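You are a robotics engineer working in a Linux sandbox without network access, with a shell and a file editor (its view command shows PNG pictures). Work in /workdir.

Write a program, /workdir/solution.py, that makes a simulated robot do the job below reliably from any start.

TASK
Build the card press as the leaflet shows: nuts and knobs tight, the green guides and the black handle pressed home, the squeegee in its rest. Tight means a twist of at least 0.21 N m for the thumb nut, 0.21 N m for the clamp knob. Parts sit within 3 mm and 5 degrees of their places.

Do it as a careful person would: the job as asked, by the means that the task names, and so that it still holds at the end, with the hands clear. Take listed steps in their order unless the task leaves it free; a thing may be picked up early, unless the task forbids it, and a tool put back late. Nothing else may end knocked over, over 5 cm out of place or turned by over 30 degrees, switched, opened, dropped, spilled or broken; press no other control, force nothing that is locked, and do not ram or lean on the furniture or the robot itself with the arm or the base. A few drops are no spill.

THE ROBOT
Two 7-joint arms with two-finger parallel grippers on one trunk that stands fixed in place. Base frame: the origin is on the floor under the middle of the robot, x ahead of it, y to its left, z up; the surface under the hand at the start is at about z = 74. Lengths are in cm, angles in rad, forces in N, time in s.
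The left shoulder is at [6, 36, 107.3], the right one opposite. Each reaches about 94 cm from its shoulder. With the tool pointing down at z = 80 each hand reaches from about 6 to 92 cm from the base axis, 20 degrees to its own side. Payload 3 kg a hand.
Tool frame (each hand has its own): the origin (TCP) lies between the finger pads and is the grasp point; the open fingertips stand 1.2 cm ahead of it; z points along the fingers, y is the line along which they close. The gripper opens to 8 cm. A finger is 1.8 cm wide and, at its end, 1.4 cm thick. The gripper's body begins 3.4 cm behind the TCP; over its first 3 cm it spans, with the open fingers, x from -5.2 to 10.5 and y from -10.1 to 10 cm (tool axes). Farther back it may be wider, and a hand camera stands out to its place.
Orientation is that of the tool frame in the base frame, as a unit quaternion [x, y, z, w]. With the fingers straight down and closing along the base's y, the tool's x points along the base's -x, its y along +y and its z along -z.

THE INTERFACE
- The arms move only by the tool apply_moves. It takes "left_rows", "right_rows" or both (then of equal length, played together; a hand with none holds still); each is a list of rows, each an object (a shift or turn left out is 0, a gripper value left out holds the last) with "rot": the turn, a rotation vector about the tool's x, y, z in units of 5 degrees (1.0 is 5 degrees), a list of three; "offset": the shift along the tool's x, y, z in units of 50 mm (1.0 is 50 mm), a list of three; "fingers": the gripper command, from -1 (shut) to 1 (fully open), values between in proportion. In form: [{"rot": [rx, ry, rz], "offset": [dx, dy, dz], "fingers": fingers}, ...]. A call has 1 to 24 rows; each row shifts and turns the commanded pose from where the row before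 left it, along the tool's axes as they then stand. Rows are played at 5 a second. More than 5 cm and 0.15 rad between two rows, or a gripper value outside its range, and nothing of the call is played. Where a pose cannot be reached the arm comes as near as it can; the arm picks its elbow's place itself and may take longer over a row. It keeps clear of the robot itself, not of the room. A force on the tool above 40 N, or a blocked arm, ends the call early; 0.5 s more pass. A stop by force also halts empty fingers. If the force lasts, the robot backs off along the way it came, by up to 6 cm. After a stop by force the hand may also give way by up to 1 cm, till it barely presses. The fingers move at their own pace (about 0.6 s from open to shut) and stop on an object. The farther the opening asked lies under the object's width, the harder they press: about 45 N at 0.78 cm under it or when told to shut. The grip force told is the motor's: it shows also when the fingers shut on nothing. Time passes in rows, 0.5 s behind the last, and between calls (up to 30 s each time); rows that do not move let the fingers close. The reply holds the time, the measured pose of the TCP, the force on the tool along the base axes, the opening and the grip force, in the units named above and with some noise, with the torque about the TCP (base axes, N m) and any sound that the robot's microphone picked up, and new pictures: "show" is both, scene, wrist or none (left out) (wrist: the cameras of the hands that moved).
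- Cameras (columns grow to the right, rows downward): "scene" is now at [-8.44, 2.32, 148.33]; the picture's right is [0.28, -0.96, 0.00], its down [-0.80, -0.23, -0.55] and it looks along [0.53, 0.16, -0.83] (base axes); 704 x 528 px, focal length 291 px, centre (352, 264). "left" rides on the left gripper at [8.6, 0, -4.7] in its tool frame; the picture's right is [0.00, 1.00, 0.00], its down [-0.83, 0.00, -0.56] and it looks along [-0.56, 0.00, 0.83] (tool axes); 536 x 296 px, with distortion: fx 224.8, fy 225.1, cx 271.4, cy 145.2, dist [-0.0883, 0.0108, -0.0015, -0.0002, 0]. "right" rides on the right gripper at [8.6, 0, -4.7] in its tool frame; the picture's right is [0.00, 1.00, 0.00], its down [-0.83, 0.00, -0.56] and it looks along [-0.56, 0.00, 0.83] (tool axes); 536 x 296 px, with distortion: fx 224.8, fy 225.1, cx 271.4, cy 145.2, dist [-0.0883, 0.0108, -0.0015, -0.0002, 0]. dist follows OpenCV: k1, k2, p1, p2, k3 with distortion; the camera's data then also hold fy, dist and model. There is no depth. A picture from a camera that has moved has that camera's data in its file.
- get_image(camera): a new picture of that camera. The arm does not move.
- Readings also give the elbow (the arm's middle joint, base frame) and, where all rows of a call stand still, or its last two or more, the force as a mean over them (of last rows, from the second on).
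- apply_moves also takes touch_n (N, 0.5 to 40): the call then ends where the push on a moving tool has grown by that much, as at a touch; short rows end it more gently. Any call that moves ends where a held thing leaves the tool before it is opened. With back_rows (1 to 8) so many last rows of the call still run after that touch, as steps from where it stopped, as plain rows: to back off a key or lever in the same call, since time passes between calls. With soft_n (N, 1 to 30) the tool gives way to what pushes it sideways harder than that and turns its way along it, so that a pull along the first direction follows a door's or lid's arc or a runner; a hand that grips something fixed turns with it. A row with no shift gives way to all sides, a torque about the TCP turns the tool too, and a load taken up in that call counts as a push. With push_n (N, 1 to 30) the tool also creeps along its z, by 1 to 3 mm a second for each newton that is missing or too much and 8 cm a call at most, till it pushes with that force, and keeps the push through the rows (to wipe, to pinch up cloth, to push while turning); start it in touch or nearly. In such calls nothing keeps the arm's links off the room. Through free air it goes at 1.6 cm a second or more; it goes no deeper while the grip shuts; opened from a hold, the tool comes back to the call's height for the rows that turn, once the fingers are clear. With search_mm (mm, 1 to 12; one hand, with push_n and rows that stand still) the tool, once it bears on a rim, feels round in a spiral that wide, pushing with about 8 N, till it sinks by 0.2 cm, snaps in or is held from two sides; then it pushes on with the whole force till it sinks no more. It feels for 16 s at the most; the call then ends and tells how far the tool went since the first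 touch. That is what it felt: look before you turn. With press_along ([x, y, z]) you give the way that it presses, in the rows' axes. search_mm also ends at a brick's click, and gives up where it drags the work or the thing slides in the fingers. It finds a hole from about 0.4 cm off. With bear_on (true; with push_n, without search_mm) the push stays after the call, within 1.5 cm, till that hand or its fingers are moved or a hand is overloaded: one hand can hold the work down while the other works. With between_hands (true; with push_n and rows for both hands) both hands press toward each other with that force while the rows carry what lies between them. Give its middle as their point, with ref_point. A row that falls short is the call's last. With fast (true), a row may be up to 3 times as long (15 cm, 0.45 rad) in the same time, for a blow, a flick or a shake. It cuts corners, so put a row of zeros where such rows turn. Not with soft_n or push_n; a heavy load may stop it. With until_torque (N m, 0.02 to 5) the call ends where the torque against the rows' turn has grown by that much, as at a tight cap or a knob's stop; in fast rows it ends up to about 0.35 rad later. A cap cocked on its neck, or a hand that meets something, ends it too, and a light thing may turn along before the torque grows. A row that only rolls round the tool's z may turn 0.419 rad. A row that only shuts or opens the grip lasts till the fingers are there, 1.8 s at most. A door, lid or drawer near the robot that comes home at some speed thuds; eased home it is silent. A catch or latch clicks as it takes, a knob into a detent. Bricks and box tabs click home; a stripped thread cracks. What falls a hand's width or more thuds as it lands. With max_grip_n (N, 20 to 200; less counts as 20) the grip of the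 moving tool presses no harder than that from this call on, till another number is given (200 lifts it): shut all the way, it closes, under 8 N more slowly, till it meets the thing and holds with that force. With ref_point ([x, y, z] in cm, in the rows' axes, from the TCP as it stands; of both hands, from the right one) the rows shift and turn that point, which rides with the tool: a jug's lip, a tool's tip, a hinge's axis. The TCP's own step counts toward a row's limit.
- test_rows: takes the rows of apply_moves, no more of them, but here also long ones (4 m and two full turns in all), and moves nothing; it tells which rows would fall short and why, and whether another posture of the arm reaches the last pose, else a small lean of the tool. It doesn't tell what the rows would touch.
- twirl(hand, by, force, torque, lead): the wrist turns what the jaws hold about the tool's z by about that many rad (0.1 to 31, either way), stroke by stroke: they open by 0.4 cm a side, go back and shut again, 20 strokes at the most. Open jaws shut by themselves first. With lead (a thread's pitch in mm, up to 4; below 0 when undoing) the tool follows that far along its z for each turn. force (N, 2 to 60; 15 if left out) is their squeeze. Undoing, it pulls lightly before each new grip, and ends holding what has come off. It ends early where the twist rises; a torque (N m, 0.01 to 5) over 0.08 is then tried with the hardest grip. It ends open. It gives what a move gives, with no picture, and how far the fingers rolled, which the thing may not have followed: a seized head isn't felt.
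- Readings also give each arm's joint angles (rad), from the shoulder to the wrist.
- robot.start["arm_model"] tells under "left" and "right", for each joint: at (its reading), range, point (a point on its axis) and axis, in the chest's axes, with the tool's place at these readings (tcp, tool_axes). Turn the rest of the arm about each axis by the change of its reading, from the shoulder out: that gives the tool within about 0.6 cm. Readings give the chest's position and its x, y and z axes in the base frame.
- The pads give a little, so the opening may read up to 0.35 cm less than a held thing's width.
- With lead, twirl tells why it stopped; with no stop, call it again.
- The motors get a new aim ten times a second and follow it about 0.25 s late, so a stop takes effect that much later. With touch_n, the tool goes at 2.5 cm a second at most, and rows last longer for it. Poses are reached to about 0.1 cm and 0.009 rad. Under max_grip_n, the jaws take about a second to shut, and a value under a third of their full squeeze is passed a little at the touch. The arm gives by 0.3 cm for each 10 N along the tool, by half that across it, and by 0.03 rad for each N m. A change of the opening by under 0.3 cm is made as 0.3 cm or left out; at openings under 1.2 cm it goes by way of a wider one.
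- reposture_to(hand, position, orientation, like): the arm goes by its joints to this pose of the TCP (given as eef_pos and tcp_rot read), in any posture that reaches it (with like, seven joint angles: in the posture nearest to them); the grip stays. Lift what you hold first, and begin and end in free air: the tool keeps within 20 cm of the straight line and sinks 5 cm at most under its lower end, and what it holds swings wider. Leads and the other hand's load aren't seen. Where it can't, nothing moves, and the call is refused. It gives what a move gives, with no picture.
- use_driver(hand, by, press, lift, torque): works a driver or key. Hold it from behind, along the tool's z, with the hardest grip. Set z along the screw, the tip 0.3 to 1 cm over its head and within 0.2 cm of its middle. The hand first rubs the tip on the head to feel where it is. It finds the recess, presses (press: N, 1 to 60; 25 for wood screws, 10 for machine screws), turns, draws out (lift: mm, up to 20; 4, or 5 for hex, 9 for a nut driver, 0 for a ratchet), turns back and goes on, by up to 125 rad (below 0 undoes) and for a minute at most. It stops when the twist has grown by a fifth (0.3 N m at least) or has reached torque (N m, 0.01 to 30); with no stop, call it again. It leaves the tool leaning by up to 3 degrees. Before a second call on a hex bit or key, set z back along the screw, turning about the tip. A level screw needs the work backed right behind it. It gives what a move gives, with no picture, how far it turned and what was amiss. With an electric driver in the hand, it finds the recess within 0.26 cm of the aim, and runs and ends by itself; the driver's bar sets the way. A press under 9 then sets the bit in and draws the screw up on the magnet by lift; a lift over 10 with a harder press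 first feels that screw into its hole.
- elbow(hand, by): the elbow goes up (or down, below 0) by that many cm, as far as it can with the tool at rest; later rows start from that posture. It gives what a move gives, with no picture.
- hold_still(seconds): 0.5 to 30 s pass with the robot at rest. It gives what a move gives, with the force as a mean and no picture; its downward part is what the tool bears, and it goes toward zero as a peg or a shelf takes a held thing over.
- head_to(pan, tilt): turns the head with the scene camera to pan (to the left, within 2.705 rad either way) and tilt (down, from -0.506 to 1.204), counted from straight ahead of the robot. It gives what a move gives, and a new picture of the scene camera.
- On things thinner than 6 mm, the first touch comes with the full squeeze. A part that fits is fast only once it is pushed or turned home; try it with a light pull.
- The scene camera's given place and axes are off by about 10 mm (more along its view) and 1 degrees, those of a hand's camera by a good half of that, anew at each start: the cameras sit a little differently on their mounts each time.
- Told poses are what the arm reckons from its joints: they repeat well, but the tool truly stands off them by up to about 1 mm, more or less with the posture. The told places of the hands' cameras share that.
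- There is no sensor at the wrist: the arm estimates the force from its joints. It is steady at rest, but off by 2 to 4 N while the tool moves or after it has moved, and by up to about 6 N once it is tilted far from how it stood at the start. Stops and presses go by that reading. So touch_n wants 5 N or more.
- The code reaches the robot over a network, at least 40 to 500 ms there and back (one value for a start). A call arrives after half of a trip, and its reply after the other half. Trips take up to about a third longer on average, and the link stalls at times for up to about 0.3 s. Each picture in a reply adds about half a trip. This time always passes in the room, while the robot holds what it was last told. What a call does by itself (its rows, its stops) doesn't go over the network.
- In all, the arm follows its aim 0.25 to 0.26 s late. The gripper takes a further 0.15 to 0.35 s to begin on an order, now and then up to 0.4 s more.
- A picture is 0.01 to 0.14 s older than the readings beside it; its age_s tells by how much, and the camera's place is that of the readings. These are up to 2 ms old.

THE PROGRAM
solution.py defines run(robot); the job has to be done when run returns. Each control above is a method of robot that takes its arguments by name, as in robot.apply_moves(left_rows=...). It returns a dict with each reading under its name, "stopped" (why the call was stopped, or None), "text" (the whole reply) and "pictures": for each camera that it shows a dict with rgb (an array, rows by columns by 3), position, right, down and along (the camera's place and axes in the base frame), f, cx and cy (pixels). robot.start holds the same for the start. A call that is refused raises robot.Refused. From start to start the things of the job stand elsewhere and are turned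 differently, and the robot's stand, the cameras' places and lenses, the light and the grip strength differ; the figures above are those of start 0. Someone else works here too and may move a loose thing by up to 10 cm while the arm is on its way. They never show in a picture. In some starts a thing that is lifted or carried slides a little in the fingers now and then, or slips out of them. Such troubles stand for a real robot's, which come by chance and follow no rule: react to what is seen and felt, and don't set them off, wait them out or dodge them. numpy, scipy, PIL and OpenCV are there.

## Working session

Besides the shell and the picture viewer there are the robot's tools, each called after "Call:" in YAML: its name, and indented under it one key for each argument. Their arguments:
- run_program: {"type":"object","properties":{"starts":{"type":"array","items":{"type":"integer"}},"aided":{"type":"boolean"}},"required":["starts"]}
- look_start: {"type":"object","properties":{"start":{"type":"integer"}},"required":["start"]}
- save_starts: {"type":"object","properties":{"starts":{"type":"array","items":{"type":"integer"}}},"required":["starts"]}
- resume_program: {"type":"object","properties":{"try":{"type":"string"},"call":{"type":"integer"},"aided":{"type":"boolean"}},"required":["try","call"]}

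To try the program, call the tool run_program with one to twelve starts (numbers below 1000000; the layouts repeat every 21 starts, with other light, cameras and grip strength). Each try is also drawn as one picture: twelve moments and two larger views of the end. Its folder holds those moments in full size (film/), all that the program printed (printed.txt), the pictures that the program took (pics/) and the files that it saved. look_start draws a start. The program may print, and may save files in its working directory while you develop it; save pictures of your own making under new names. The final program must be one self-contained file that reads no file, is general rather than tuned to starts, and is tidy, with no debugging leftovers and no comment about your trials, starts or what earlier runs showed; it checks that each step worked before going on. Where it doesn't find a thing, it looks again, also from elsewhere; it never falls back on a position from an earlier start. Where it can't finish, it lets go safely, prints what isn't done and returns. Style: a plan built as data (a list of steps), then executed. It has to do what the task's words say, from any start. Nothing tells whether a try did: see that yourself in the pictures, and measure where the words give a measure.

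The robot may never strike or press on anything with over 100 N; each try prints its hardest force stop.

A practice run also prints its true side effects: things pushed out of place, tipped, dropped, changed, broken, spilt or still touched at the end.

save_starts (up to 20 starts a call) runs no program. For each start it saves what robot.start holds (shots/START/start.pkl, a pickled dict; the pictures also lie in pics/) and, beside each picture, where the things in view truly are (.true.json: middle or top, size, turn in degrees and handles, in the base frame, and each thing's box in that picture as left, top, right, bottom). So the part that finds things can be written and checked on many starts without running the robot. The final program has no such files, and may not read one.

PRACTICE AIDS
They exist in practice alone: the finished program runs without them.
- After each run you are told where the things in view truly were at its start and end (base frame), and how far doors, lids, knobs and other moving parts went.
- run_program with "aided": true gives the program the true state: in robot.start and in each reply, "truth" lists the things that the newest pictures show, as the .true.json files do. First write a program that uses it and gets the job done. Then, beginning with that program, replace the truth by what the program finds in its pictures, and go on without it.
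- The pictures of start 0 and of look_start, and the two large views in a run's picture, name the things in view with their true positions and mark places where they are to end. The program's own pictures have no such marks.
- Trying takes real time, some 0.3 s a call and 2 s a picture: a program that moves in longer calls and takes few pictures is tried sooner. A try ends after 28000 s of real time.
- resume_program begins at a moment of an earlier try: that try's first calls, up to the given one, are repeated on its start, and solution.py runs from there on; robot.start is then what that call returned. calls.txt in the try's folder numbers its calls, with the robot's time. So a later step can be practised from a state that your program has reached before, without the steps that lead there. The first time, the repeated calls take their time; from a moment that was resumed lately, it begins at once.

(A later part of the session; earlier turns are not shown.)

```bash
cd /workdir/src && cat c_view.py d_find.py
```

```text
# ---------------------------------------------------------------- pictures

def camera_pose(picture):
    axes = np.stack([picture[name] for name in ("right", "down", "along")], 1)
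    return pose(picture["position"], Rotation.from_matrix(axes).as_matrix())


class View:
    """A picture with the pose of its camera, and the solids of the hand that took it."""

    def __init__(self, picture, correction=np.eye(4), hand_solids=(), white=None):
        self.told = camera_pose(picture)
        self.pose = self.told @ correction
        self.hand_solids = list(hand_solids)
        self.focal = np.array([picture["f"], picture.get("fy", picture["f"])])
        self.middle = np.array([picture["cx"], picture["cy"]])
        self.dist = np.array(picture.get("dist", np.zeros(5)), float)
        self.rgb = cv2.GaussianBlur(np.asarray(picture["rgb"], np.float32), (0, 0), 0.6)
        self.size = np.array(self.rgb.shape[1::-1])
        self.white = white
        self.labels = {}

    @property
    def eye(self):
        return self.pose[:3, 3]

    def project(self, points):
        local = (points - self.eye) @ self.pose[:3, :3]
        flat = np.clip(local[..., :2] / np.maximum(local[..., 2:], 0.05), -3, 3)
        x, y = flat[..., 0], flat[..., 1]
        k1, k2, p1, p2 = self.dist[:4]
        square = x * x + y * y
        gain = 1 + k1 * square + k2 * square ** 2
        bent = np.stack([x * gain + 2 * p1 * x * y + p2 * (square + 2 * x * x),
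                         y * gain + 2 * p2 * x * y + p1 * (square + 2 * y * y)], -1)
        return bent * self.focal + self.middle

    def rays(self, pixels):
        flat = (np.reshape(pixels, (-1, 1, 2)) - self.middle) / self.focal
        flat = cv2.undistortPoints(flat, np.eye(3), self.dist)[:, 0]
        return unit(np.c_[flat, np.ones(len(flat))] @ self.pose[:3, :3].T)

    def at_height(self, pixels, z):
        rays = self.rays(pixels)
        return self.eye + rays * (z - self.eye[2]) / np.minimum(rays[:, 2:], -0.01)

    def shows(self, points, others=()):
        """Which points are in the picture and hidden neither by the hand nor by other solids."""
        pixels = self.project(points)
        shown = ((pixels > 2) & (pixels < self.size - 3)).all(1)
        if shown.any():
            middle = points[shown].mean(0)
            spread, sight = length(points[shown] - middle).max(), self.eye - middle
            for solid in [*self.hand_solids, *others]:
                along = np.clip((solid.centre - middle) @ sight / (sight @ sight), 0, 1)
                if length(middle + along * sight - solid.centre) < solid.radius + spread:
                    shown[shown] = ~solid.hides(points[shown], self.eye)
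        return shown

    def sample(self, pixels, image=None, method=cv2.INTER_CUBIC):
        return cv2.remap(self.rgb if image is None else image, np.asarray(pixels, np.float32), None,
                         method, borderMode=cv2.BORDER_REPLICATE)

    def patches(self, colour):
        """The numbered patches of a colour."""
        if colour not in self.labels:
            mask = (colour_map(colour, self.rgb / self.white) > 0.5).astype(np.uint8)
            self.labels[colour] = cv2.connectedComponents(cv2.medianBlur(mask, 3))[1]
        return self.labels[colour]

    @cached_property
    def feathered(self):
        """The picture times a weight that fades at its rim and at the fingers, and that weight."""
        free = np.pad(np.ones(self.size[::-1] - 2, np.uint8), 1)
        for solid in self.hand_solids:
            cv2.fillConvexPoly(free, cv2.convexHull(self.project(solid.corners).astype(np.int32)), 0)
        weight = np.clip((cv2.distanceTransform(free, cv2.DIST_L2, 3) - 3) / 25, 0, 1)[..., None] ** 2
        return np.dstack([self.rgb / self.white * weight, weight]).astype(np.float32)


class Trace:
    """The edge points of a shape in one view, each matched to the nearest clear edge there."""

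    def __init__(self, view, shape, at, reach, others=()):
        self.view = view
        index, contour = shape.seen_from(carry(inverse(at), view.eye))
        shown = view.shows(carry(at, shape.points[index]), others)
        self.share = shape.weights[index[shown]].sum() / (shape.weights[index].sum() + 1e-9)
        self.index, self.contour = index[shown], contour[shown]
        self.points = shape.points[self.index]
        pixels = view.project(carry(at, self.points))
        run = view.project(carry(at, self.points + 0.01 * shape.tangents[self.index])) - pixels
        self.normals = unit(run)[:, ::-1] * [1, -1]
        self.extent = shape.weights[self.index] * np.minimum(length(run) / 0.12, 1)
        self.targets, self.weights, self.support = pixels, self.extent, self.extent
        if len(pixels):
            self.match(pixels, unit(run), reach)

    def match(self, pixels, tangents, reach):
        steps = np.arange(-reach - 1, reach + 1.01, 0.5)
        line = pixels[:, None] + steps[:, None] * self.normals[:, None]
        before, after = (self.view.sample(line + side * tangents[:, None]) for side in (-0.6, 0.6))
        colours = (before + after) / 2
        across = length(colours[:, 2:] - colours[:, :-2])
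        along = length(after - before)[:, 1:-1] / 1.2
        steps = steps[1:-1]
        contrast = across / (3 + 0.05 * colours[:, 1:-1].mean(-1))
        clear = contrast ** 2 / (1 + contrast ** 2) * (across / (np.hypot(across, along) + 1e-6)) ** 6
        peaks = np.zeros(across.shape, bool)
        peaks[:, 1:-1] = (across[:, 1:-1] >= across[:, :-2]) & (across[:, 1:-1] > across[:, 2:])
        merit = peaks * clear * contrast ** 0.3 * np.exp(-(steps / reach) ** 2)
        rows, best = np.arange(len(pixels)), np.clip(merit.argmax(1), 1, len(steps) - 2)
        low, top, high = (across[rows, best + k] for k in (-1, 0, 1))
        found = steps[best] + np.clip(0.25 * (high - low) / (2 * top - low - high + 1e-6), -0.3, 0.3)
        self.targets = pixels + found[:, None] * self.normals
        self.weights = self.extent * (peaks * clear)[rows, best]
        self.support = self.weights * np.exp(-(found / 1.1) ** 2)

    def misses(self, at):
        """How many pixels each point lies off its edge, with the shape at this pose."""
        return ((self.view.project(carry(at, self.points)) - self.targets) * self.normals).sum(1)


def robust_step(misses, weights, scale, pull, spread):
    """The step that best cancels misses(step); a prior of that spread draws it toward pull."""
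    count = len(pull)
    now = misses(np.zeros(count))
    slope = np.stack([(misses(0.01 * axis) - now) / 0.01 for axis in np.eye(count)], 1)
    prior, step = 1 / np.square(spread), np.zeros(count)
    for width in (2 * scale, scale, scale):
        weighted = slope.T * weights / (1 + ((now + slope @ step) / width) ** 2) ** 2
        step = np.linalg.solve(weighted @ slope + np.diag(prior), prior * pull - weighted @ now)
    return step


def fit(shape, start, views, reaches=(5, 4, 3, 2, 1.5), spread=(2, 20), others=(), within=np.eye(4)):
    """The pose near the start at which the shape's edges meet those in the views. With a pose of the
    shape within a frame, the start and the spread are those of that frame."""
    at, spread = start, np.repeat(spread, 6 // len(spread))
    for reach in reaches if views else ():
        traces = [Trace(view, shape, at @ within, reach, others) for view in views]

        def misses(step):
            moved = nudged(at, step) @ within
            return np.concatenate([trace.misses(moved) for trace in traces])
        weights = np.concatenate([trace.weights for trace in traces])
        at = nudged(at, robust_step(misses, weights, 0.6 * reach, difference(at, start), spread))
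    return at @ within


def edge_score(shape, at, views, others=()):
    """The share of the shape's visible edges that the views bear out."""
    traces = [Trace(view, shape, at, 1.5, others) for view in views]
    if max((trace.share for trace in traces), default=0) < 0.1:
        return 0.0
    return sum(t.support.sum() for t in traces) / (sum(t.extent.sum() for t in traces) + 1)


# ---------------------------------------------------------------- finding things in pictures

def ramp(value, zero, one):
    return np.clip((value - zero) / (one - zero), 0, 1)


def colour_map(name, rgb):
    """How well each pixel fits the named colour, from 0 to 1; rgb is in shares of the base's white."""
    logs = np.log(np.maximum(rgb, 0) + 0.02)
    red, blue, light = logs[..., 0] - logs[..., 1], logs[..., 2] - logs[..., 1], rgb[..., 1]
    grey = [(red + blue, -0.08, 0), (blue, -0.08, -0.02), (blue, 0.3, 0.2), (red, 0.15, 0.08)]
    rules = {"blue": [(blue, 0.2, 0.5)],
             "red": [(red + 0.6 * blue, 0.25, 0.55)],
             "yellow": [(blue, -0.4, -0.7), (red, -0.15, 0), (red + 0.25 * blue, 0.25, 0.15)],
             "green": [(red, -0.2, -0.45), (blue, -0.18, -0.32)],
             "teal": [(red, -0.2, -0.3), (blue, -0.25, -0.15), (blue, 0.15, 0.05)],
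             "wood": [(red + 0.45 * blue, 0.02, 0.05), (blue, -0.03, -0.1)],
             "pale": grey + [(light, 0.3, 0.45)],
             "black": grey + [(light, 0.7, 0.5)]}[name]
    return np.min([ramp(*rule) for rule in rules], 0)


def level_points(xs, ys, z):
    return np.stack([*np.meshgrid(xs, ys, indexing="ij"), np.full((len(xs), len(ys)), z)], -1)


def peaks(image, count, apart):
    """The rows and columns of the highest local peaks."""
    spots = np.argwhere((image >= cv2.dilate(image, np.ones((apart, apart), np.uint8))) & (image > 0))
    return spots[np.argsort(-image[tuple(spots.T)])[:count]]


def best_match(image, xs, ys, z, half, pattern, yaws):
    """How well and where on a level picture a pattern fits best; pattern(x, y) is its brightness."""
    cell = xs[1] - xs[0]
    rows, columns = (round(side / cell) for side in half)
    grid = level_points(np.arange(-rows, rows + 1), np.arange(-columns, columns + 1), 0) * cell
    best = -1, None
    for yaw in yaws:
        template = pattern(*np.moveaxis(grid @ turn(Z * yaw), -1, 0)[:2]).astype(np.float32)
        _, match, _, (column, row) = cv2.minMaxLoc(cv2.matchTemplate(image, template, cv2.TM_CCOEFF_NORMED))
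        if match > best[0]:
            best = match, pose([xs[row + rows], ys[column + columns], z], turn(Z * yaw))
    return best


class Overview:
    """Views of the table, blended into pictures from straight above for any height."""

    CELL = 0.2

    def __init__(self, views, low, high):
        self.views = views
        self.xs, self.ys = (np.arange(low[k], high[k], self.CELL) for k in (0, 1))
        self.levels = {}

    def level(self, z):
        z = round(z * 2) / 2
        if z not in self.levels:
            size = len(self.ys), len(self.xs)
            points = cv2.resize(level_points(self.xs, self.ys, z), (size[0] // 3, size[1] // 3))
            total = np.zeros((*size[::-1], 4), np.float32)
            for view in self.views:
                near = (1 + (length(points[..., :2] - view.eye[:2]) / 12) ** 2) ** -5
                pixels = cv2.resize(view.project(points).astype(np.float32), size)
                total += view.sample(pixels, view.feathered, cv2.INTER_LINEAR) \
                    * cv2.resize(near.astype(np.float32), size)[..., None]
            self.levels[z] = total[..., :3] / (total[..., 3:] + 1e-12)
        return self.levels[z]

    def spot(self, row, column, z):
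        return np.array([self.xs[row], self.ys[column], z])

    def colour_spots(self, kind, z, free, count):
        """The middles of the largest patches of a part's colour."""
        shade = colour_map(kind.colour, self.level(z)) * free(level_points(self.xs, self.ys, z))
        shade = cv2.morphologyEx(shade.astype(np.float32), cv2.MORPH_OPEN, np.ones((3, 3)))
        shade = cv2.GaussianBlur(shade, (0, 0), 0.55 * kind.shape.radius / self.CELL)
        return [self.spot(*peak, z) for peak in peaks(shade - 0.04, count, 11)]

    def outline_guesses(self, kind, floor, free, count):
        """Poses on a floor of this height at which the part's outline and colour fit best."""
        guesses = []
        for rest in kind.rests:
            top = floor + np.median(carry(rest, kind.shape.points[kind.shape.seen_from(500 * rest[2, :3])[0]])[:, 2])
            picture = self.level(top)
            slopes = [cv2.Sobel(picture, cv2.CV_32F, 1 - k, k) / (0.15 + 0.25 * picture) for k in (1, 0)]
            field = np.dstack([(slopes[0] ** 2 - slopes[1] ** 2).sum(2), 2 * (slopes[0] * slopes[1]).sum(2)])
            field = cv2.GaussianBlur(field / (1 + length(field)[..., None]), (0, 0), 0.6)
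            field = np.dstack([field, colour_map(kind.colour, picture)])
            step = min(12, 40 / kind.shape.radius)
            yaws = np.arange(0, 360 / (kind.fold if abs(rest[2, 2]) > 0.99 else 1), step)
            poses = [pose(rot=turn(Z * yaw)) @ rest for yaw in yaws]
            margin = int(kind.shape.radius / self.CELL) + 6
            field = np.pad(field, ((margin, margin), (margin, margin), (0, 0)))
            matches = np.array([cv2.matchTemplate(field, self.stencil(kind, at, margin), cv2.TM_CCORR) for at in poses])
            best = matches.max(0) * free(level_points(self.xs, self.ys, top))
            guesses += [(best[row, column], shifted(poses[matches[:, row, column].argmax()], self.spot(row, column, floor)))
                        for row, column in peaks(best, count, 11)]
        guesses.sort(key=lambda guess: -guess[0])
        return [at for _, at in guesses[:count + 2]]

    def stencil(self, kind, at, margin):
        """What the part looks like from above: the directions of its edges, and where its colour is."""
        shape, stencil = kind.shape, np.zeros((2 * margin + 1, 2 * margin + 1, 3), np.float32)

        def cells(points):
            return np.rint(carry(at, points)[:, :2] / self.CELL + margin).astype(np.int32)
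        index, _ = shape.seen_from(carry(inverse(at), 500 * Z))
        tangents = shape.tangents[index] @ at[:2, :3].T
        weights = shape.weights[index] * length(tangents)
        double = 2 * np.radians(heading(tangents) + 90)
        np.add.at(stencil, tuple(cells(shape.points[index]).T),
                  np.c_[np.cos(double), np.sin(double), 0 * double] * (weights / weights.sum())[:, None])
        inside = np.zeros(stencil.shape[:2], np.uint8)
        for solid in kind.painted:
            cv2.fillConvexPoly(inside, cv2.convexHull(cells(solid.corners)[:, ::-1].copy()), 1)
        around = cv2.dilate(inside, np.ones((9, 9), np.uint8)) - cv2.dilate(inside, np.ones((3, 3), np.uint8))
        stencil[..., 2] = inside / inside.sum() - 0.7 * around / around.sum()
        return stencil


def tangent_planes(kind, spot, view, others):
    """Planes through the eye that touch the patch of a part's colour at the spot: normals and offsets."""
    middle = view.project(spot)
    reach = 1.35 * kind.shape.radius * view.focal[0] / abs((spot - view.eye) @ view.pose[:3, 2])
    labels = view.patches(kind.colour)
    pixels = np.argwhere(labels)[:, ::-1]
    pixels = pixels[length(pixels - middle) < reach]
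    owners = labels[pixels[:, 1], pixels[:, 0]]
    central = owners[length(pixels - middle) < 0.6 * reach]
    if len(central) < 15:
        return []
    pixels = pixels[owners == np.bincount(central).argmax()]
    ways = circle(1, 0, 20)[:, :2]
    touch = pixels[(pixels @ ways.T).argmax(0)] + 0.3 * ways
    normals = unit(np.cross(view.rays(touch), view.rays(touch + ways[:, ::-1] * [1, -1])))
    beyond = view.eye + view.rays(touch + 2 * ways) * (length(spot - view.eye) - 1)
    return np.c_[normals, normals @ view.eye][view.shows(beyond, others)]


def hull_guesses(kind, spot, views, others):
    """Poses at which the part's hull touches the rim of its patch of colour in every view."""
    planes = np.array([plane for view in views for plane in tangent_planes(kind, spot, view, others)])
    if len(planes) < 12:
        return []
    normals = planes[:, :3]
    gaps = planes[:, 3] - normals @ spot - ((normals @ kind.turns) @ kind.shape.corners.T).max(-1)
    weights = np.ones(gaps.shape)
    for _ in range(4):
        weighted = normals.T * weights[:, None]
        shifts = np.linalg.solve(weighted @ normals + 0.02 * np.eye(3), weighted @ gaps[..., None])[..., 0]
        weights = 1 / (1 + ((gaps - shifts @ normals.T) / 0.12) ** 2)
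    resting, guesses = (kind.turns[:, 2] @ kind.ups.T).max(1) > 0.98, []
    for allowed, count in ((resting, 4), (~resting, 2)):
        cost = np.where(allowed, -np.log(weights).mean(1), np.inf)
        for _ in range(count):
            best = cost.argmin()
            guesses.append(pose(spot + shifts[best], kind.turns[best]))
            cost[angle(kind.turns[:, :, 2], kind.turns[best, :, 2]) < 50] = np.inf
    return guesses


def colour_score(kind, at, views, others=()):
    """The share of the part's visible painted surface that has its colour."""
    points = carry(at, kind.paint)
    shades = [colour_map(kind.colour, view.sample(view.project(points)[None])[0] / view.white)[view.shows(points, others)]
              for view in views]
    return sum(map(np.sum, shades)) / (sum(map(len, shades)) + 1)


def rating(kind, at, views, others=()):
    """How well the views bear out a part at this pose, from 0 to 1."""
    return edge_score(kind.shape, at, views, others) * ramp(colour_score(kind, at, views, others), 0, 0.65)


@dataclass(eq=False)
class Part:
    """One part of the kit. seated: the step that has put it in its place."""
    kind: Kind
    pose: np.ndarray = None
    last_seen: np.ndarray = None
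    seated: object = None

    def solids(self):
        return [solid.moved(self.pose) for solid in self.kind.shape.solids]


class Scene:
    """Where the fixtures and the parts are. A part that is held, or not found yet, has no pose."""

    def __init__(self):
        self.parts = []

    def set_fixtures(self, mat, leaflet):
        """The mat has the frame in which the base first stands."""
        self.mat, self.leaflet = mat, leaflet
        self.table = mat[2, 3] + TABLE_TOP
        self.floors = [TABLE.moved(mat), MAT.moved(mat)]
        self.set_base(mat)

    def set_base(self, base):
        """Move the base with all that is seated on it."""
        for part in self.parts:
            if part.seated:
                part.pose = base @ inverse(self.base) @ part.pose
        self.base = base
        self.fixtures = ([solid.moved(self.mat) for solid in (RACK, *HOLDER)]
                         + [solid.moved(base) for solid in BASE.solids] + [LEAFLET.moved(self.leaflet)])
        self.ground = HeightMap(self.floors + self.fixtures)
        self.mapped = [], self.ground

    def part_solids(self, without=None):
        return [solid for part in self.parts if part is not without and part.pose is not None
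                for solid in part.solids()]

    def solids(self, without=None):
        return self.fixtures + self.part_solids(without)

    def heights(self, without=None):
        state = [part.pose.tobytes() for part in self.parts if part is not without and part.pose is not None]
        if state != self.mapped[0]:
            self.mapped = state, HeightMap(self.part_solids(without), self.ground)
        return self.mapped[1]

    def over_base(self, points, margin):
        return BASE.solids[0].gap(carry(inverse(self.base), points) * [1, 1, 0]) < margin

    def free_spots(self, radius, off_base):
        """Some level spots with room around them, spread over the mat and the base."""
        heights = self.heights()
        grid = carry(self.mat, level_points(np.arange(-10, 13, 2), np.arange(-40, 41, 2), 0).reshape(-1, 3))
        disc = np.vstack([circle(r, 0, 36) for r in np.linspace(0, radius + 2, 20)])
        tops = heights.height(grid[:, None] + disc, 0.45)
        grid[:, 2] = tops.max(1)
        holes = length(grid[:, None] - carry(self.base, GUIDE_HOLES)).min(1)
        grid = grid[(np.ptp(tops, axis=1) < 0.1) & (grid[:, 2] < self.ground.height(grid) + 0.1)
                    & (holes > 3.5) & ~(off_base & self.over_base(grid, 1))]
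        crowding = np.maximum(0, heights.height(grid[:, None] + 2.2 * disc) - grid[:, 2:]).mean(1)
        spots = []
        for spot in grid[np.argsort(crowding + abs(grid[:, 1]) / 200)]:
            if all(length(spot - other) > 7 for other in spots):
                spots.append(spot)
        return spots[:16]

    def overview(self, views):
        return Overview(views, self.mat[:2, 3] + [-22, -62], self.mat[:2, 3] + [40, 60])

    def find_leaflet(self, overview):
        """The leaflet stands behind the base; its white lower edge shows on the wood."""
        pale = colour_map("pale", overview.level(self.table))
        pale[overview.xs < self.base[0, 3] + 15.5] = 0
        match, rough = best_match(pale, overview.xs, overview.ys, self.table, (5, 25),
                                  lambda x, y: (abs(y) < 21.2) * (x > 0) * np.where(x < 1.5, 1, 0.6), range(-20, 21))
        dbg('leaflet', match, P(inverse(self.base) @ rough))
        if match > 0.4:
            self.set_fixtures(self.base, fit(Shape([LEAFLET], spacing=1), rough, overview.views, (6, 4, 3, 2),
                                             (1, 1, 1e-3, 1e-3, 1e-3, 3), self.fixtures[:-1]))

    def plausibility(self, kind, at, others):
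        """1 for a pose at which the part rests on something; less where it floats or sinks in."""
        skin = carry(at, kind.skin)
        near = [solid for solid in others if length(solid.centre - at[:3, 3]) < solid.radius + kind.shape.radius]
        gaps = [solid.gap(skin).min() for solid in self.floors + near]
        sunk = min(gaps[:2] if kind.vivid else gaps)
        return 0.5 + 0.5 * ramp(max(min(gaps), -sunk), 0.55, 0.2)

    def settled(self, kind, at):
        """The nearest pose in which the part would rest on level ground."""
        at = kind.levelled(at)
        gap = self.ground.headroom(at[None], kind.skin, 0)[0]
        return shifted(at, -Z * gap * (abs(gap) < 0.8))

    def best_fit(self, kind, guesses, views, others):
        """The rating and the pose that fit best, from the guesses and what looks like the best of them."""
        fits = []

        def attempt(guess, reaches=(4, 3, 2, 1.5), level=False):
            spot, lean = pose(guess[:3, 3]), 0.01 if level else 20
            at = fit(kind.shape, spot, views, reaches, (2, 2, 2, lean, lean, 20), others, inverse(spot) @ guess)
            usual = kind.vivid or at[2, 2] > 0.7 or kind.two_sided and at[2, 2] < -0.7
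            score = rating(kind, at, views, others) * self.plausibility(kind, at, others)
            fits.append((score * (1 if usual else 0.8) * (1.07 if level else 1), at))
            dbg_alt(*fits[-1])
            fits.sort(key=lambda entry: -entry[0])
        for guess in guesses:
            attempt(guess)
        if not fits or fits[0][0] < 0.08:
            return 0, None
        attempt(self.settled(kind, fits[0][1]), (10, 7, 5, 3, 2, 1.5), level=True)
        if 0.2 < fits[0][0] < 0.5:
            for guess in [nudged(fits[0][1], np.r_[by, 0, 0, 0]) for by in circle(kind.shape.radius / 7, 0, 4)]:
                attempt(guess, (6, 4, 3, 2, 1.5))
        for twin in kind.lookalikes(fits[0][1]):
            attempt(twin)
        for guess in (fits[0][1], guesses[0]):
            attempt(self.settled(kind, guess), level=True)
        return fits[0]

    def search(self, kind, overview, floors, count):
        """Ratings and poses of the likeliest new parts of a kind that lie on floors of these heights."""
        heights, others, found = self.heights(), self.solids(), []

        def nearest(spot):
            views = [view for view in overview.views if view.shows(spot[None])[0]]
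            return sorted(views, key=lambda view: length(view.eye - spot))[:5]

        def off_leaflet(spots):
            return self.fixtures[-1].gap(spots) > 0.5
        for floor in floors:
            if kind.vivid:
                for spot in overview.colour_spots(kind, floor + 1, off_leaflet, count + 5):
                    views = nearest(spot)
                    found.append(self.best_fit(kind, hull_guesses(kind, spot, views, others), views, others))
            else:
                for guess in overview.outline_guesses(kind, floor, lambda tops: heights.height(tops) < tops[..., 2] + 0.5, count + 2):
                    found.append(self.best_fit(kind, [guess], nearest(guess[:3, 3]), others))
        kept = [(None, part.pose) for part in self.parts if part.kind is kind and part.pose is not None]
        known = len(kept)
        for score, at in sorted(found, key=lambda entry: -entry[0]):
            if score > 0 and off_leaflet(at[:3, 3]) \
                    and all(length((at - other)[:3, 3]) > max(1.8, kind.shape.radius / 2) for _, other in kept):
                kept.append((score, at))
        return kept[known:]
```

```bash
cd /workdir/src && cat e_arm.py f_world.py
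```

```text
# ---------------------------------------------------------------- room for the hands

class HeightMap:
    """How high things stand over each spot of the table."""

    CELL, LOW, CELLS = 0.15, np.array([5.0, -90.0]), (800, 1400)

    def __init__(self, solids, under=None):
        self.tops = np.zeros(self.CELLS, np.float32) if under is None else under.tops.copy()
        self.widened = {0: self.tops}
        for solid in solids:
            low, high = self.cells(solid.corners.min(0)), self.cells(solid.corners.max(0)) + 1
            window = np.s_[low[0]:high[0], low[1]:high[1]]
            spots = np.moveaxis(np.mgrid[window], 0, -1) * self.CELL + self.LOW
            rise = np.where(abs(solid.normals[:, 2]) < 1e-6, 1e-6, solid.normals[:, 2])
            levels = (solid.offsets - spots @ solid.normals[:, :2].T) / rise
            top, bottom = levels[..., rise > 0].min(-1), levels[..., rise < 0].max(-1)
            self.tops[window] = np.maximum(self.tops[window], np.where(top >= bottom, top, 0))

    def cells(self, points):
        cells = np.rint((points[..., :2] - self.LOW) / self.CELL).astype(np.int32)
        return np.clip(cells, 0, np.array(self.CELLS, np.int32) - 1)

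    def height(self, points, within=0):
        """The highest top within that distance of each point."""
        if within not in self.widened:
            size = 2 * round(within / self.CELL) + 1
            form = cv2.MORPH_ELLIPSE if within < 2 else cv2.MORPH_RECT
            self.widened[within] = cv2.dilate(self.tops, cv2.getStructuringElement(form, (size, size)))
        cells = self.cells(points)
        return self.widened[within][cells[..., 0], cells[..., 1]]

    def headroom(self, poses, points, within):
        """For each pose, the least height of its points over everything within that distance."""
        placed = points @ np.swapaxes(poses[:, :3, :3], 1, 2) + poses[:, None, :3, 3]
        return (placed[..., 2] - self.height(placed, within)).min(1)


# ---------------------------------------------------------------- the arms

def way_up(tools):
    """The direction nearest to straight up that keeps a part between the open fingers."""
    return unit(Z - tools[..., :3, 1] * tools[..., 2:3, 1])


def glide(start, end, twist=None):
    """Poses along the straight way; with a twist, the tool rolls by that much as its axis swings."""
    shares = np.linspace(0, 1, 25)[:, None]
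    if twist is None:
        rots = start[:3, :3] @ turn(shares * difference(start, end)[3:])
    else:
        lean = turn_vector(swing(start[:3, 2], end[:3, 2]))
        rots = turn(shares * lean) @ start[:3, :3] @ turn(shares * twist * Z)
    spots = start[:3, 3] + shares * (end[:3, 3] - start[:3, 3])
    return np.array([pose(spot, rot) for spot, rot in zip(spots, rots)])


def paced(way, speed):
    """One pose a row along the way, setting off and arriving gently. speed is in cm a second."""
    steps = np.array([difference(a, b) for a, b in zip(way, way[1:])])
    rows = np.r_[0, np.cumsum(np.maximum(length(steps[:, :3]) * 5 / speed, length(steps[:, 3:]) / 8) + 1e-6)]
    for count in itertools.count(1):
        strides = np.minimum(1, np.minimum(np.arange(count) + 1, count - np.arange(count)) * 8 / speed)
        if strides.sum() >= rows[-1]:
            break
    marks = np.interp(np.cumsum(strides) * rows[-1] / strides.sum(), rows, np.arange(len(way)))
    legs = np.minimum(marks.astype(int), len(steps) - 1)
    return [nudged(way[leg], steps[leg] * (mark - leg)) for leg, mark in zip(legs, marks)]


@dataclass
class Postures:
    """For each of some tool poses: the strain of the best posture (infinite out of reach), its
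    wrist and elbow, and the bearing of the wrist about the tool's axis."""
    strain: np.ndarray
    wrist: np.ndarray
    elbow: np.ndarray
    bearing: np.ndarray


class Arm:
    """One arm: what it was told, what it reads, what it holds, and its camera."""

    UPPER, FORE, TOOL, CRANK = 32.66, 39.28, 20.7, 8.8
    UPPER_KINK, FORE_KINK = np.radians([14.63, 12.13])

    def __init__(self, robot, hand):
        self.robot, self.hand = robot, hand
        self.side = 1 if hand == "left" else -1
        model = robot.start["arm_model"][hand]
        self.shoulder = np.add(model["point"][0], robot.start["chest position"])
        self.limits = np.degrees(model["range"])
        self.rest_joints = list(model["at"])
        self.correction, self.white = np.eye(4), np.full(3, 180.0)
        self.mounts, self.shunned = [], []
        self.load = self.grip = self.source = None
        self.snaps = 0
        self.read(robot.start)
        self.aim = self.pose

    def read(self, reply):
        def reading(name):
            return np.array(reply[f"{self.hand}_{name}"], float)
        self.pose = pose(reading("eef_pos"), Rotation.from_quat(reading("tcp_rot")).as_matrix())
        self.force, self.torque = reading("ft_force"), reading("ft_torque")
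        self.width, self.squeeze = float(reading("grip_width")), float(reading("gripper_force"))
        self.joints, self.elbow = np.degrees(reading("joint angles")), reading("elbow")
        self.stopped, self.text = reply["stopped"] or "", reply["text"]
        self.snaps += bool(re.search("heard:.*snap", self.text))
        picture = reply.get("pictures", {}).get(self.hand)
        if picture:
            self.mounts.append(inverse(self.pose) @ camera_pose(picture))
            mean = np.mean(self.mounts, 0)
            self.mount = pose(mean[:3, 3], Rotation.from_matrix(mean[:3, :3]).as_matrix())
            self.pose = camera_pose(picture) @ inverse(self.mount)
            fingers = [solid.moved(self.pose) for solid in finger_solids(self.width, 0.15)]
            self.view = View(picture, self.correction, fingers, self.white)
            dbg_view(self, picture, reply)

    def call(self, control, **arguments):
        """Run a control that steers the tool by itself, and go on from where it ends."""
        reply = getattr(self.robot, control)(hand=self.hand, **arguments)
        self.read(reply)
        dbg_keys(reply)
        dbg_call(self, control, arguments)
        self.aim = self.pose

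    def play(self, poses, width=None, **options):
        """Move through these poses, one a row. Tells whether the tool got to the last of them."""
        for first in range(0, len(poses), 24):
            rows = []
            for target in poses[first:first + 24]:
                step = difference(self.aim, target) / 5
                rows.append({"offset": step[:3].round(6).tolist(), "rot": step[3:].round(6).tolist()})
                self.aim = target
            if width is not None:
                rows[0]["fingers"] = float(np.clip(width / 4 - 1, -1, 1))
            self.read(self.robot.apply_moves(**{f"{self.hand}_rows": rows}, **options))
            dbg_call(self, len(rows), dict(options, width=width))
            miss = difference(self.aim, self.pose)
            astray = length(miss[:3]) > 0.5 or length(miss[3:]) > 2
            if self.stopped or astray or "push_n" in options or "soft_n" in options:
                self.aim = self.pose
            if self.stopped or astray:
                return False
        return True

    def move(self, target, speed=10, **options):
        return self.play(paced(glide(self.aim, target), speed), **options)

    def open_to(self, width, **options):
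        self.play([self.aim], width, **options)

    def let_go(self):
        self.load.pose, self.load = self.pose @ self.grip, None
        self.open_to(self.width + 1)

    def rise(self, height):
        self.move(shifted(self.aim, height * (Z if self.load else way_up(self.aim))), 6)

    def look(self):
        """A picture taken at rest in free air, where the readings also tell how the aim has drifted."""
        self.play([self.aim], show="wrist")
        self.aim = nudged(self.aim, difference(self.aim, self.pose) * np.repeat([0.5, 0.15], 3))
        return self.view

    def postures(self, tools):
        """Solve the arm for each tool pose, trying every bearing of the wrist about the tool's axis."""
        tools = np.asarray(tools, np.float32)
        low, high = self.limits[6]
        last_joint = np.linspace(low + 10, high - 10, 45, dtype=np.float32)
        bearing = np.radians(180 + self.side * last_joint)
        x, y, z, spot = (tools[:, None, :3, k] for k in range(4))
        crank = np.cos(bearing)[:, None] * x + np.sin(bearing)[:, None] * y
        wrist = spot - self.TOOL * z - self.CRANK * crank
        span = length(wrist - self.shoulder)
        out = (wrist - self.shoulder) / span[..., None]
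        aside = unit(np.cross(Z, out))
        up = np.cross(out, aside)

        def corner(a, b, opposite):
            return np.arccos(np.clip((a * a + b * b - opposite ** 2) / (2 * a * b), -1, 1))

        def dot(a, b):
            return np.einsum("...k,...k", a, b)
        fold = np.degrees(np.pi - corner(self.UPPER, self.FORE, span) + self.UPPER_KINK + self.FORE_KINK)
        droop, lift = corner(self.FORE, span, self.UPPER) + self.FORE_KINK, corner(self.UPPER, span, self.FORE)
        hinge = np.cross(crank, z)
        wanted = dot(out, hinge) / np.tan(droop) / (np.hypot(dot(up, hinge), dot(aside, hinge)) + 1e-9)
        swivel = np.arctan2(dot(aside, hinge), dot(up, hinge)) - np.arccos(np.clip(wanted, -1, 1))
        to_elbow = np.cos(swivel)[..., None] * up + np.sin(swivel)[..., None] * aside
        forearm = np.cos(droop)[..., None] * out - np.sin(droop)[..., None] * to_elbow
        bend = np.degrees(np.arctan2(dot(forearm, crank), dot(forearm, z)))
        roll = np.degrees(np.arccos(np.clip(dot(np.cross(to_elbow, out), hinge), -1, 1)))
        swivel = abs(wrap(np.degrees(swivel)))
        strain = ((swivel / 30) ** 2 + (np.maximum(0, fold - 160) / 12) ** 2
                  + (np.maximum(0, span - 67) / 4) ** 2 + (np.maximum(0, roll - 70) / 40) ** 2
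                  + (np.maximum(0, 25 - bend) / 20) ** 2
                  + (np.maximum(0, abs(last_joint - (low + high) / 2) - 125) / 30) ** 2)
        strain[(abs(wanted) > 1) | (swivel > 35) | (fold > self.limits[3, 1] - 1.5) | (span > 71.2)
               | (roll > 125) | (bend < 5) | (bend > 165)] = np.inf
        elbow = self.shoulder + self.UPPER * (np.cos(lift)[..., None] * out + np.sin(lift)[..., None] * to_elbow)
        best = strain.argmin(1)
        chosen = np.arange(len(tools)), best
        return Postures(strain[chosen], wrist[chosen], elbow[chosen], np.degrees(bearing[best]))

    def strain(self, tools, heights):
        """The strain of each tool pose: more near poses that have failed, and infinite where the wrist
        or the forearm has no room."""
        found = self.postures(tools)
        for failed in self.shunned:
            found.strain += 10 * (length((tools - failed)[:, :3, 3]) + 2 * length((tools - failed)[:, :3, 0]) < 1)
        for share in (0, 0.3):
            spots = found.wrist + share * (found.elbow - found.wrist)
            for within, above in ((4.5, 9), (8, 5)):
                found.strain[spots[:, 2] < heights.height(spots, within) + above] = np.inf
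        return found.strain

    def twist_to(self, target):
        """The roll on the way to the target that keeps the last joint within its range."""
        swung = swing(self.aim[:3, 2], target[:3, 2]) @ self.aim[:3, :3]
        twist = turn_vector(swung.T @ target[:3, :3])[2]
        expected = 180 + self.side * self.joints[6] - self.postures([target]).bearing[0]
        return expected + wrap(twist - expected)

    def route(self, target, heights, width):
        """A free way to the target: up, across with all the turning, and down."""
        twist = self.twist_to(target)
        points = [PALM_POINTS, finger_points(self.width), finger_points(width)]
        if self.load:
            points.append(carry(self.grip, self.load.kind.skin))
        points, best = np.vstack(points), (np.inf, None)
        arch = np.sin(np.linspace(0, np.pi, 25))[:, None]
        for bow in ([0, 0, 0], [8, 0, 0], [-8, 0, 0], [16, 0, 0], [-16, 0, 0], [0, 0, 12]):
            way = glide(self.aim, target, twist)
            way[:, :3, 3] += arch * bow
            lack = 1.2 - heights.headroom(way, points, 1.5)
            rise = np.maximum(0, np.minimum(np.maximum.accumulate(lack), np.maximum.accumulate(lack[::-1])[::-1]))
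            way[:, 2, 3] += ndimage.uniform_filter1d(ndimage.maximum_filter1d(rise, 9, mode="nearest"), 7, mode="nearest")
            cost = rise.max() + length(np.array(bow)) / 4 + np.minimum(self.strain(way, heights), 60).sum() / 4
            if cost < best[0]:
                best = cost, [self.aim, *way, target]
            if cost < 6:
                break
        return best[1]

    def travel(self, target, heights, width=None):
        """Go to the target over everything on the table; a width is set on the way."""
        for _ in range(2):
            way = self.route(target, heights, self.width if width is None else width)
            if self.play(paced(way, 16 if self.load else 23), width):
                if self.postures([target]).elbow[0, 2] - self.elbow[2] > 2:
                    self.raise_elbow()
                return
            if self.stopped and "reach" not in self.stopped:
                break
            self.raise_elbow()
        self.shunned.append(target)
        raise Setback(f"the {self.hand} hand did not get there: {self.stopped}")

    def raise_elbow(self):
        try:
            self.call("elbow", by=20)
        except self.robot.Refused:
            pass

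    def settle(self, target):
        """Come exactly to a pose close by. The arm ignores very small steps, so it takes a run-up."""
        off = pose(target[:3, 3] + [0.25, 0.25, 0.4], turn([1.4, 1.4, 1.4]) @ target[:3, :3])
        return self.play(paced(glide(self.aim, off), 10) + [target])


# ---------------------------------------------------------------- the workplace

ANY_FLOOR = np.array([0.6, -TABLE_TOP, 1.8 - TABLE_TOP])
SQUARE = (-7, -7), (-7, 7), (7, 7), (7, -7)


def rough_base(picture, xs, ys, z):
    """The white base on its dark mat in a level picture; None if it is not there."""
    light = np.log(picture.min(-1).clip(0.03))
    match, base = best_match(light, xs, ys, z, (17, 20), lambda x, y: (abs(x) < 14.5) & (abs(y) < 13.5),
                             range(-30, 31, 2))
    dbg('rough base', match, P(base))
    return base if match > 0.45 else None


def guide_hole_pixels(view, base, doubt):
    """Pairs of a guide hole and its place in the view, for a base that may be off by that many cm."""
    grey = view.rgb.mean(2)
    ground = cv2.morphologyEx(grey, cv2.MORPH_CLOSE, np.ones((23, 23), np.uint8))
    _, _, stats, spots = cv2.connectedComponentsWithStats((grey < 0.72 * ground).astype(np.uint8))
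    places = view.at_height(spots, base[2, 3])
    expected = np.pi * (0.44 * view.focal[0] / ((places - view.eye) @ view.pose[:3, 2])) ** 2
    round_ = (abs(np.log(stats[:, 4] / expected)) < 0.9) & (stats[:, 4] > 0.55 * stats[:, 2] * stats[:, 3])
    spots, places = spots[round_], places[round_]
    offsets = places[:, None] - carry(base, GUIDE_HOLES)
    best = []
    for shift in offsets[length(offsets) < doubt]:
        misses = length(offsets - shift)
        pairs = [(hole, spots[column.argmin()]) for hole, column in zip(GUIDE_HOLES, misses.T) if column.min() < 1.5]
        best = max(best, pairs, key=len)
    return best if len(best) >= 3 else []


class Workplace(Scene):
    """The scene, and the two arms that move in it and look at it."""

    def __init__(self, robot):
        super().__init__()
        self.robot = robot
        self.arms = [Arm(robot, hand) for hand in HANDS]

    def other(self, arm):
        return self.arms[arm is self.arms[0]]

    def park(self, arm):
        """Take the arm out to its own side."""
        spot = [arm.shoulder[0] + 34, arm.shoulder[1] + arm.side * 30 + 8, self.table + 30]
        if length(arm.aim[:3, 3] - spot) > 2:
            arm.travel(pose(spot, tool_turn(0)), self.heights())

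    def go(self, arm, target, width=None):
        """Send one hand to a pose, after the other has made room."""
        other = self.other(arm)
        nearest = min(arm.side * target[1, 3], arm.side * arm.aim[1, 3])
        if nearest - arm.side * other.aim[1, 3] < 45:
            self.park(other)
        arm.travel(target, self.heights(), width)

    def look_at(self, arm, spot, distance, yaw, pitch, unlike=()):
        """Take the view of a spot that comes nearest to the one asked and differs from some others."""
        camera = arm.mount @ arm.correction
        options = np.array(list(itertools.product(range(-180, 180, 15), (-30, -20, -10, 0, 10, 20, 30), (0, 4, 9, 16))))
        rots = turn(np.outer(yaw + options[:, 0], Z)) @ turn(np.outer(options[:, 1], Y)) @ DOWN
        tools = np.array([pose(spot - rot @ carry(camera, Z * (distance + more)), rot)
                          for rot, more in zip(rots, options[:, 2])])
        heights = self.heights()
        cost = abs(options[:, 0]) / 30 + abs(options[:, 1] - pitch) / 15 + options[:, 2] / 3
        sight = spot + unit((tools @ camera)[:, None, :3, 3] - spot) * np.arange(2, 9, 0.5)[:, None]
        cost += arm.strain(tools, heights) + 4 * ramp((heights.height(sight, 0.45) - sight[..., 2]).max(1), -1, 0.5)
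        cost[heights.headroom(tools, np.vstack([PALM_POINTS, finger_points(8)]), 1.5) < 1.2] = np.inf
        for view in unlike:
            cost += 6 * ramp(angle(sight[:, 0] - spot, view.eye - spot), 45, 10)
        if cost.min() == np.inf:
            raise Setback(f"the {arm.hand} camera cannot see that place")
        self.go(arm, tools[cost.argmin()], None if arm.load else 8)
        return arm.look()

    def nearer_arm(self, spot):
        return min(self.arms, key=lambda arm: length(arm.shoulder - spot))

    def find_base(self):
        """Place the base roughly with the scene camera, then by its holes with a hand camera."""
        picture = self.robot.start["pictures"]["scene"]
        grid = np.arange(15, 105, 0.5), np.arange(-60, 90, 0.5), TABLE_HEIGHT - TABLE_TOP
        for pan in (0.2, 0.6, -0.3, 0.2):
            view = View(picture)
            base = rough_base(view.sample(view.project(level_points(*grid))) / 180, *grid)
            if base is not None:
                self.set_fixtures(base, base @ pose([11, 0, TABLE_TOP]))
                view = self.look_at(self.arms[0], carry(base, [-6, 0, 0]), 28, 0, 10)
                holes = guide_hole_pixels(view, base, 12)
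                if holes:
                    base = shifted(base, np.mean([view.at_height(pixel, base[2, 3])[0] - carry(base, hole)
                                                  for hole, pixel in holes], 0))
                    return self.set_fixtures(base, base @ pose([16, 0, TABLE_TOP]))
            for arm in self.arms:
                arm.move(pose(arm.shoulder + [36, 20 * arm.side, 5], DOWN), 20)
            picture = self.robot.head_to(pan=pan, tilt=0.9)["pictures"]["scene"]
        raise Setback("the base of the press is not to be seen")

    def calibrate(self):
        """Look at the base from several sides and then at the whole table; solve for the base's pose,
        and for how each camera sits and what it sees as white. Gives the views of the table."""
        shots, face = [], level_points(np.arange(-9, 7), np.arange(-11, 12), 0).reshape(-1, 3)
        for arm in self.arms:
            whites = []
            for yaw, pitch, distance, x in ((0, 0, 27, -3), (-40, 10, 21, -6), (0, 30, 22, -5), (40, -20, 20, -7),
                                            (80, 30, 20, -6), (130, 0, 21, -6)):
                view = self.look_at(arm, carry(self.base, [x, 0, 0]), distance, -arm.side * yaw, pitch)
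                shots.append((arm, view, guide_hole_pixels(view, self.base, 4.5)))
                points = carry(self.base, face)
                whites.extend(view.sample(view.project(points)[None])[0][view.shows(points)])
            arm.white = np.median(whites, 0)
        if any(sum(bool(holes) for taker, _, holes in shots if taker is arm) < 3 for arm in self.arms):
            raise Setback("the holes of the base are not to be seen")
        self.solve_cameras(shots)
        survey = self.survey()
        self.solve_cameras(shots + [(arm, view, guide_hole_pixels(view, self.base, 0.6)) for arm, view in survey])
        return [view for _, view in survey]

    def survey(self, shift=0):
        """Views from above of the whole table, each with the arm that took it."""
        shots = []
        for arm, columns in zip(self.arms[::-1], ((-10, -26, -42), (42, 26, 10))):
            for number, y in enumerate(columns):
                for x in (-14, 2, 18)[::1 - 2 * (number % 2)]:
                    spot = carry(self.mat, [x + shift, y + arm.side * shift, MAT_TOP])
                    shots.append((arm, self.look_at(arm, spot, 27, 0, 20)))
        return shots

    def solve_cameras(self, shots):
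        state = [arm.correction for arm in self.arms] + [self.base]

        def apply(step):
            moved = [nudged(matrix, part) for matrix, part in zip(state, step.reshape(3, 6))]
            for arm, view, _ in shots:
                view.pose = view.told @ moved[self.arms.index(arm)]
            return moved

        def hole_misses(step):
            base = apply(step)[2]
            return np.concatenate([view.project(carry(base, hole)) - pixel
                                   for _, view, holes in shots for hole, pixel in holes])

        def edge_misses(step):
            base = apply(step)[2]
            return np.concatenate([trace.misses(base) for trace in traces])
        spread = np.r_[np.full(15, 2.0), 1e-4, 1e-4, 3]
        for scale in (20, 5, 1.5, 1):
            state = apply(robust_step(hole_misses, 1.0, scale, np.zeros(18), spread))
        for reach in (3, 2, 1.5):
            traces = [Trace(view, BASE, state[2], reach) for _, view, _ in shots]
            weights = np.concatenate([t.weights * (1 + 3 * BASE.marked[t.index]) for t in traces])
            state = apply(robust_step(edge_misses, weights, 0.5 * reach, np.zeros(18), spread))
        dbg('calibrated', P(state[2]), [len(h) for _, _, h in shots], [round(float(edge_score(BASE, state[2], [v])), 2) for _, v, _ in shots], difference(np.eye(4), state[0]), difference(np.eye(4), state[1]))
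        if edge_score(BASE, state[2], [view for _, view, _ in shots]) < 0.45:
            raise Setback("the pictures of the base do not agree")
        for arm, correction in zip(self.arms, state):
            arm.correction = correction
        self.set_fixtures(state[2], state[2] @ inverse(self.base) @ self.leaflet)

    def take_stock(self, overview, floors, strict=False):
        """Look in an overview for all loose parts whose places are not known."""
        for kind in KINDS.values():
            missing = [part for part in self.parts if part.kind is kind and part.pose is None
                       and all(arm.load is not part for arm in self.arms)]
            if missing:
                for part, (score, at) in zip(missing, self.search(kind, overview, floors, len(missing))):
                    dbg('found', kind.name, score, P(at))
                    if score > (0.2 if kind.vivid else 0.46 if strict else 0.3):
                        part.pose = at

    def look_over(self, spot):
        """Look at the table around a spot: forget what has gone from there, and find what is missing."""
        spot = np.r_[spot[:2], self.mat[2, 3]]
        arm = self.nearer_arm(spot)
        views = [self.look_at(arm, spot + [x, y, 0], 24, 0, 20) for x, y in SQUARE]
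        for part in self.parts:
            if part.pose is not None and not part.seated and length(part.pose[:3, 3] - spot) < 18:
                if rating(part.kind, part.pose, views, self.solids(part)) < 0.38:
                    part.pose, part.last_seen = None, part.pose[:3, 3]
        self.take_stock(Overview(views, spot - 24, spot + 24), self.table + ANY_FLOOR, strict=True)

    def find(self, part):
        """Look for a lost part around where it was last, then all over the table, then from elsewhere."""
        if part.pose is None and part.last_seen is not None:
            self.look_over(part.last_seen)
            part.last_seen = None
        for shift in (4, -4):
            if part.pose is None:
                self.take_stock(self.overview([view for _, view in self.survey(shift)]), self.table + ANY_FLOOR)
        if part.pose is None:
            raise Setback(f"a {part.kind.name} is not to be seen")

    def measure(self, part, views):
        """Fit a part anew to close views. If they do not show it there, its place is unknown again."""
        kind, others = part.kind, self.solids(part)
        guesses = [part.pose] + (hull_guesses(kind, part.pose[:3, 3], views, others) if kind.vivid else [])
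        score, at = self.best_fit(kind, guesses, views, others)
        dbg_measure(self, part, score, at, views, others)
        part.pose, part.last_seen = at if score > (0.27 if kind.vivid else 0.38) else None, part.pose[:3, 3]
        if part.pose is None:
            raise Setback(f"the {kind.name} is not where it was")

    def look_around(self, arm, part, yaw):
        """Close views of a part from both sides of this yaw of the tool."""
        spot = carry(part.pose, part.kind.middle)
        yaws = sorted((yaw - 50, yaw + 50), key=lambda turned: abs(wrap(turned - heading(-arm.aim[:3, 0]))))
        views = []
        for turned in yaws:
            views.append(self.look_at(arm, spot, 11 + part.kind.shape.radius, turned, 0, views))
        return views

    def track_base(self, views, start=None, doubt=0.3):
        """Measure the base anew: a light push slides it on its mat."""
        start = self.base if start is None else start
        start = pose(np.r_[start[:2, 3], self.mat[2, 3]], start)
        others = self.part_solids()
        base = fit(BASE, start, views, (9, 6, 4, 3, 2, 1.5), (doubt, doubt, 0.01, 1e-3, 1e-3, doubt), others)
        dbg('track', edge_score(BASE, base, views, others), edge_score(BASE, start, views, others), difference(start, base))
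        if edge_score(BASE, base, views, others) < 0.42:
            raise Setback("the base is not where it was")
        self.set_base(base)

    def relocate_base(self):
        """Find the base again from above, however far it has slid."""
        middle = self.base[:3, 3]
        views = [self.look_at(self.nearer_arm(middle), middle + [x, y, 0], 28, 0, 20) for x, y in SQUARE]
        overview = Overview(views, middle - 27, middle + 27)
        self.track_base(views, rough_base(overview.level(middle[2]), overview.xs, overview.ys, middle[2]), 1)
```

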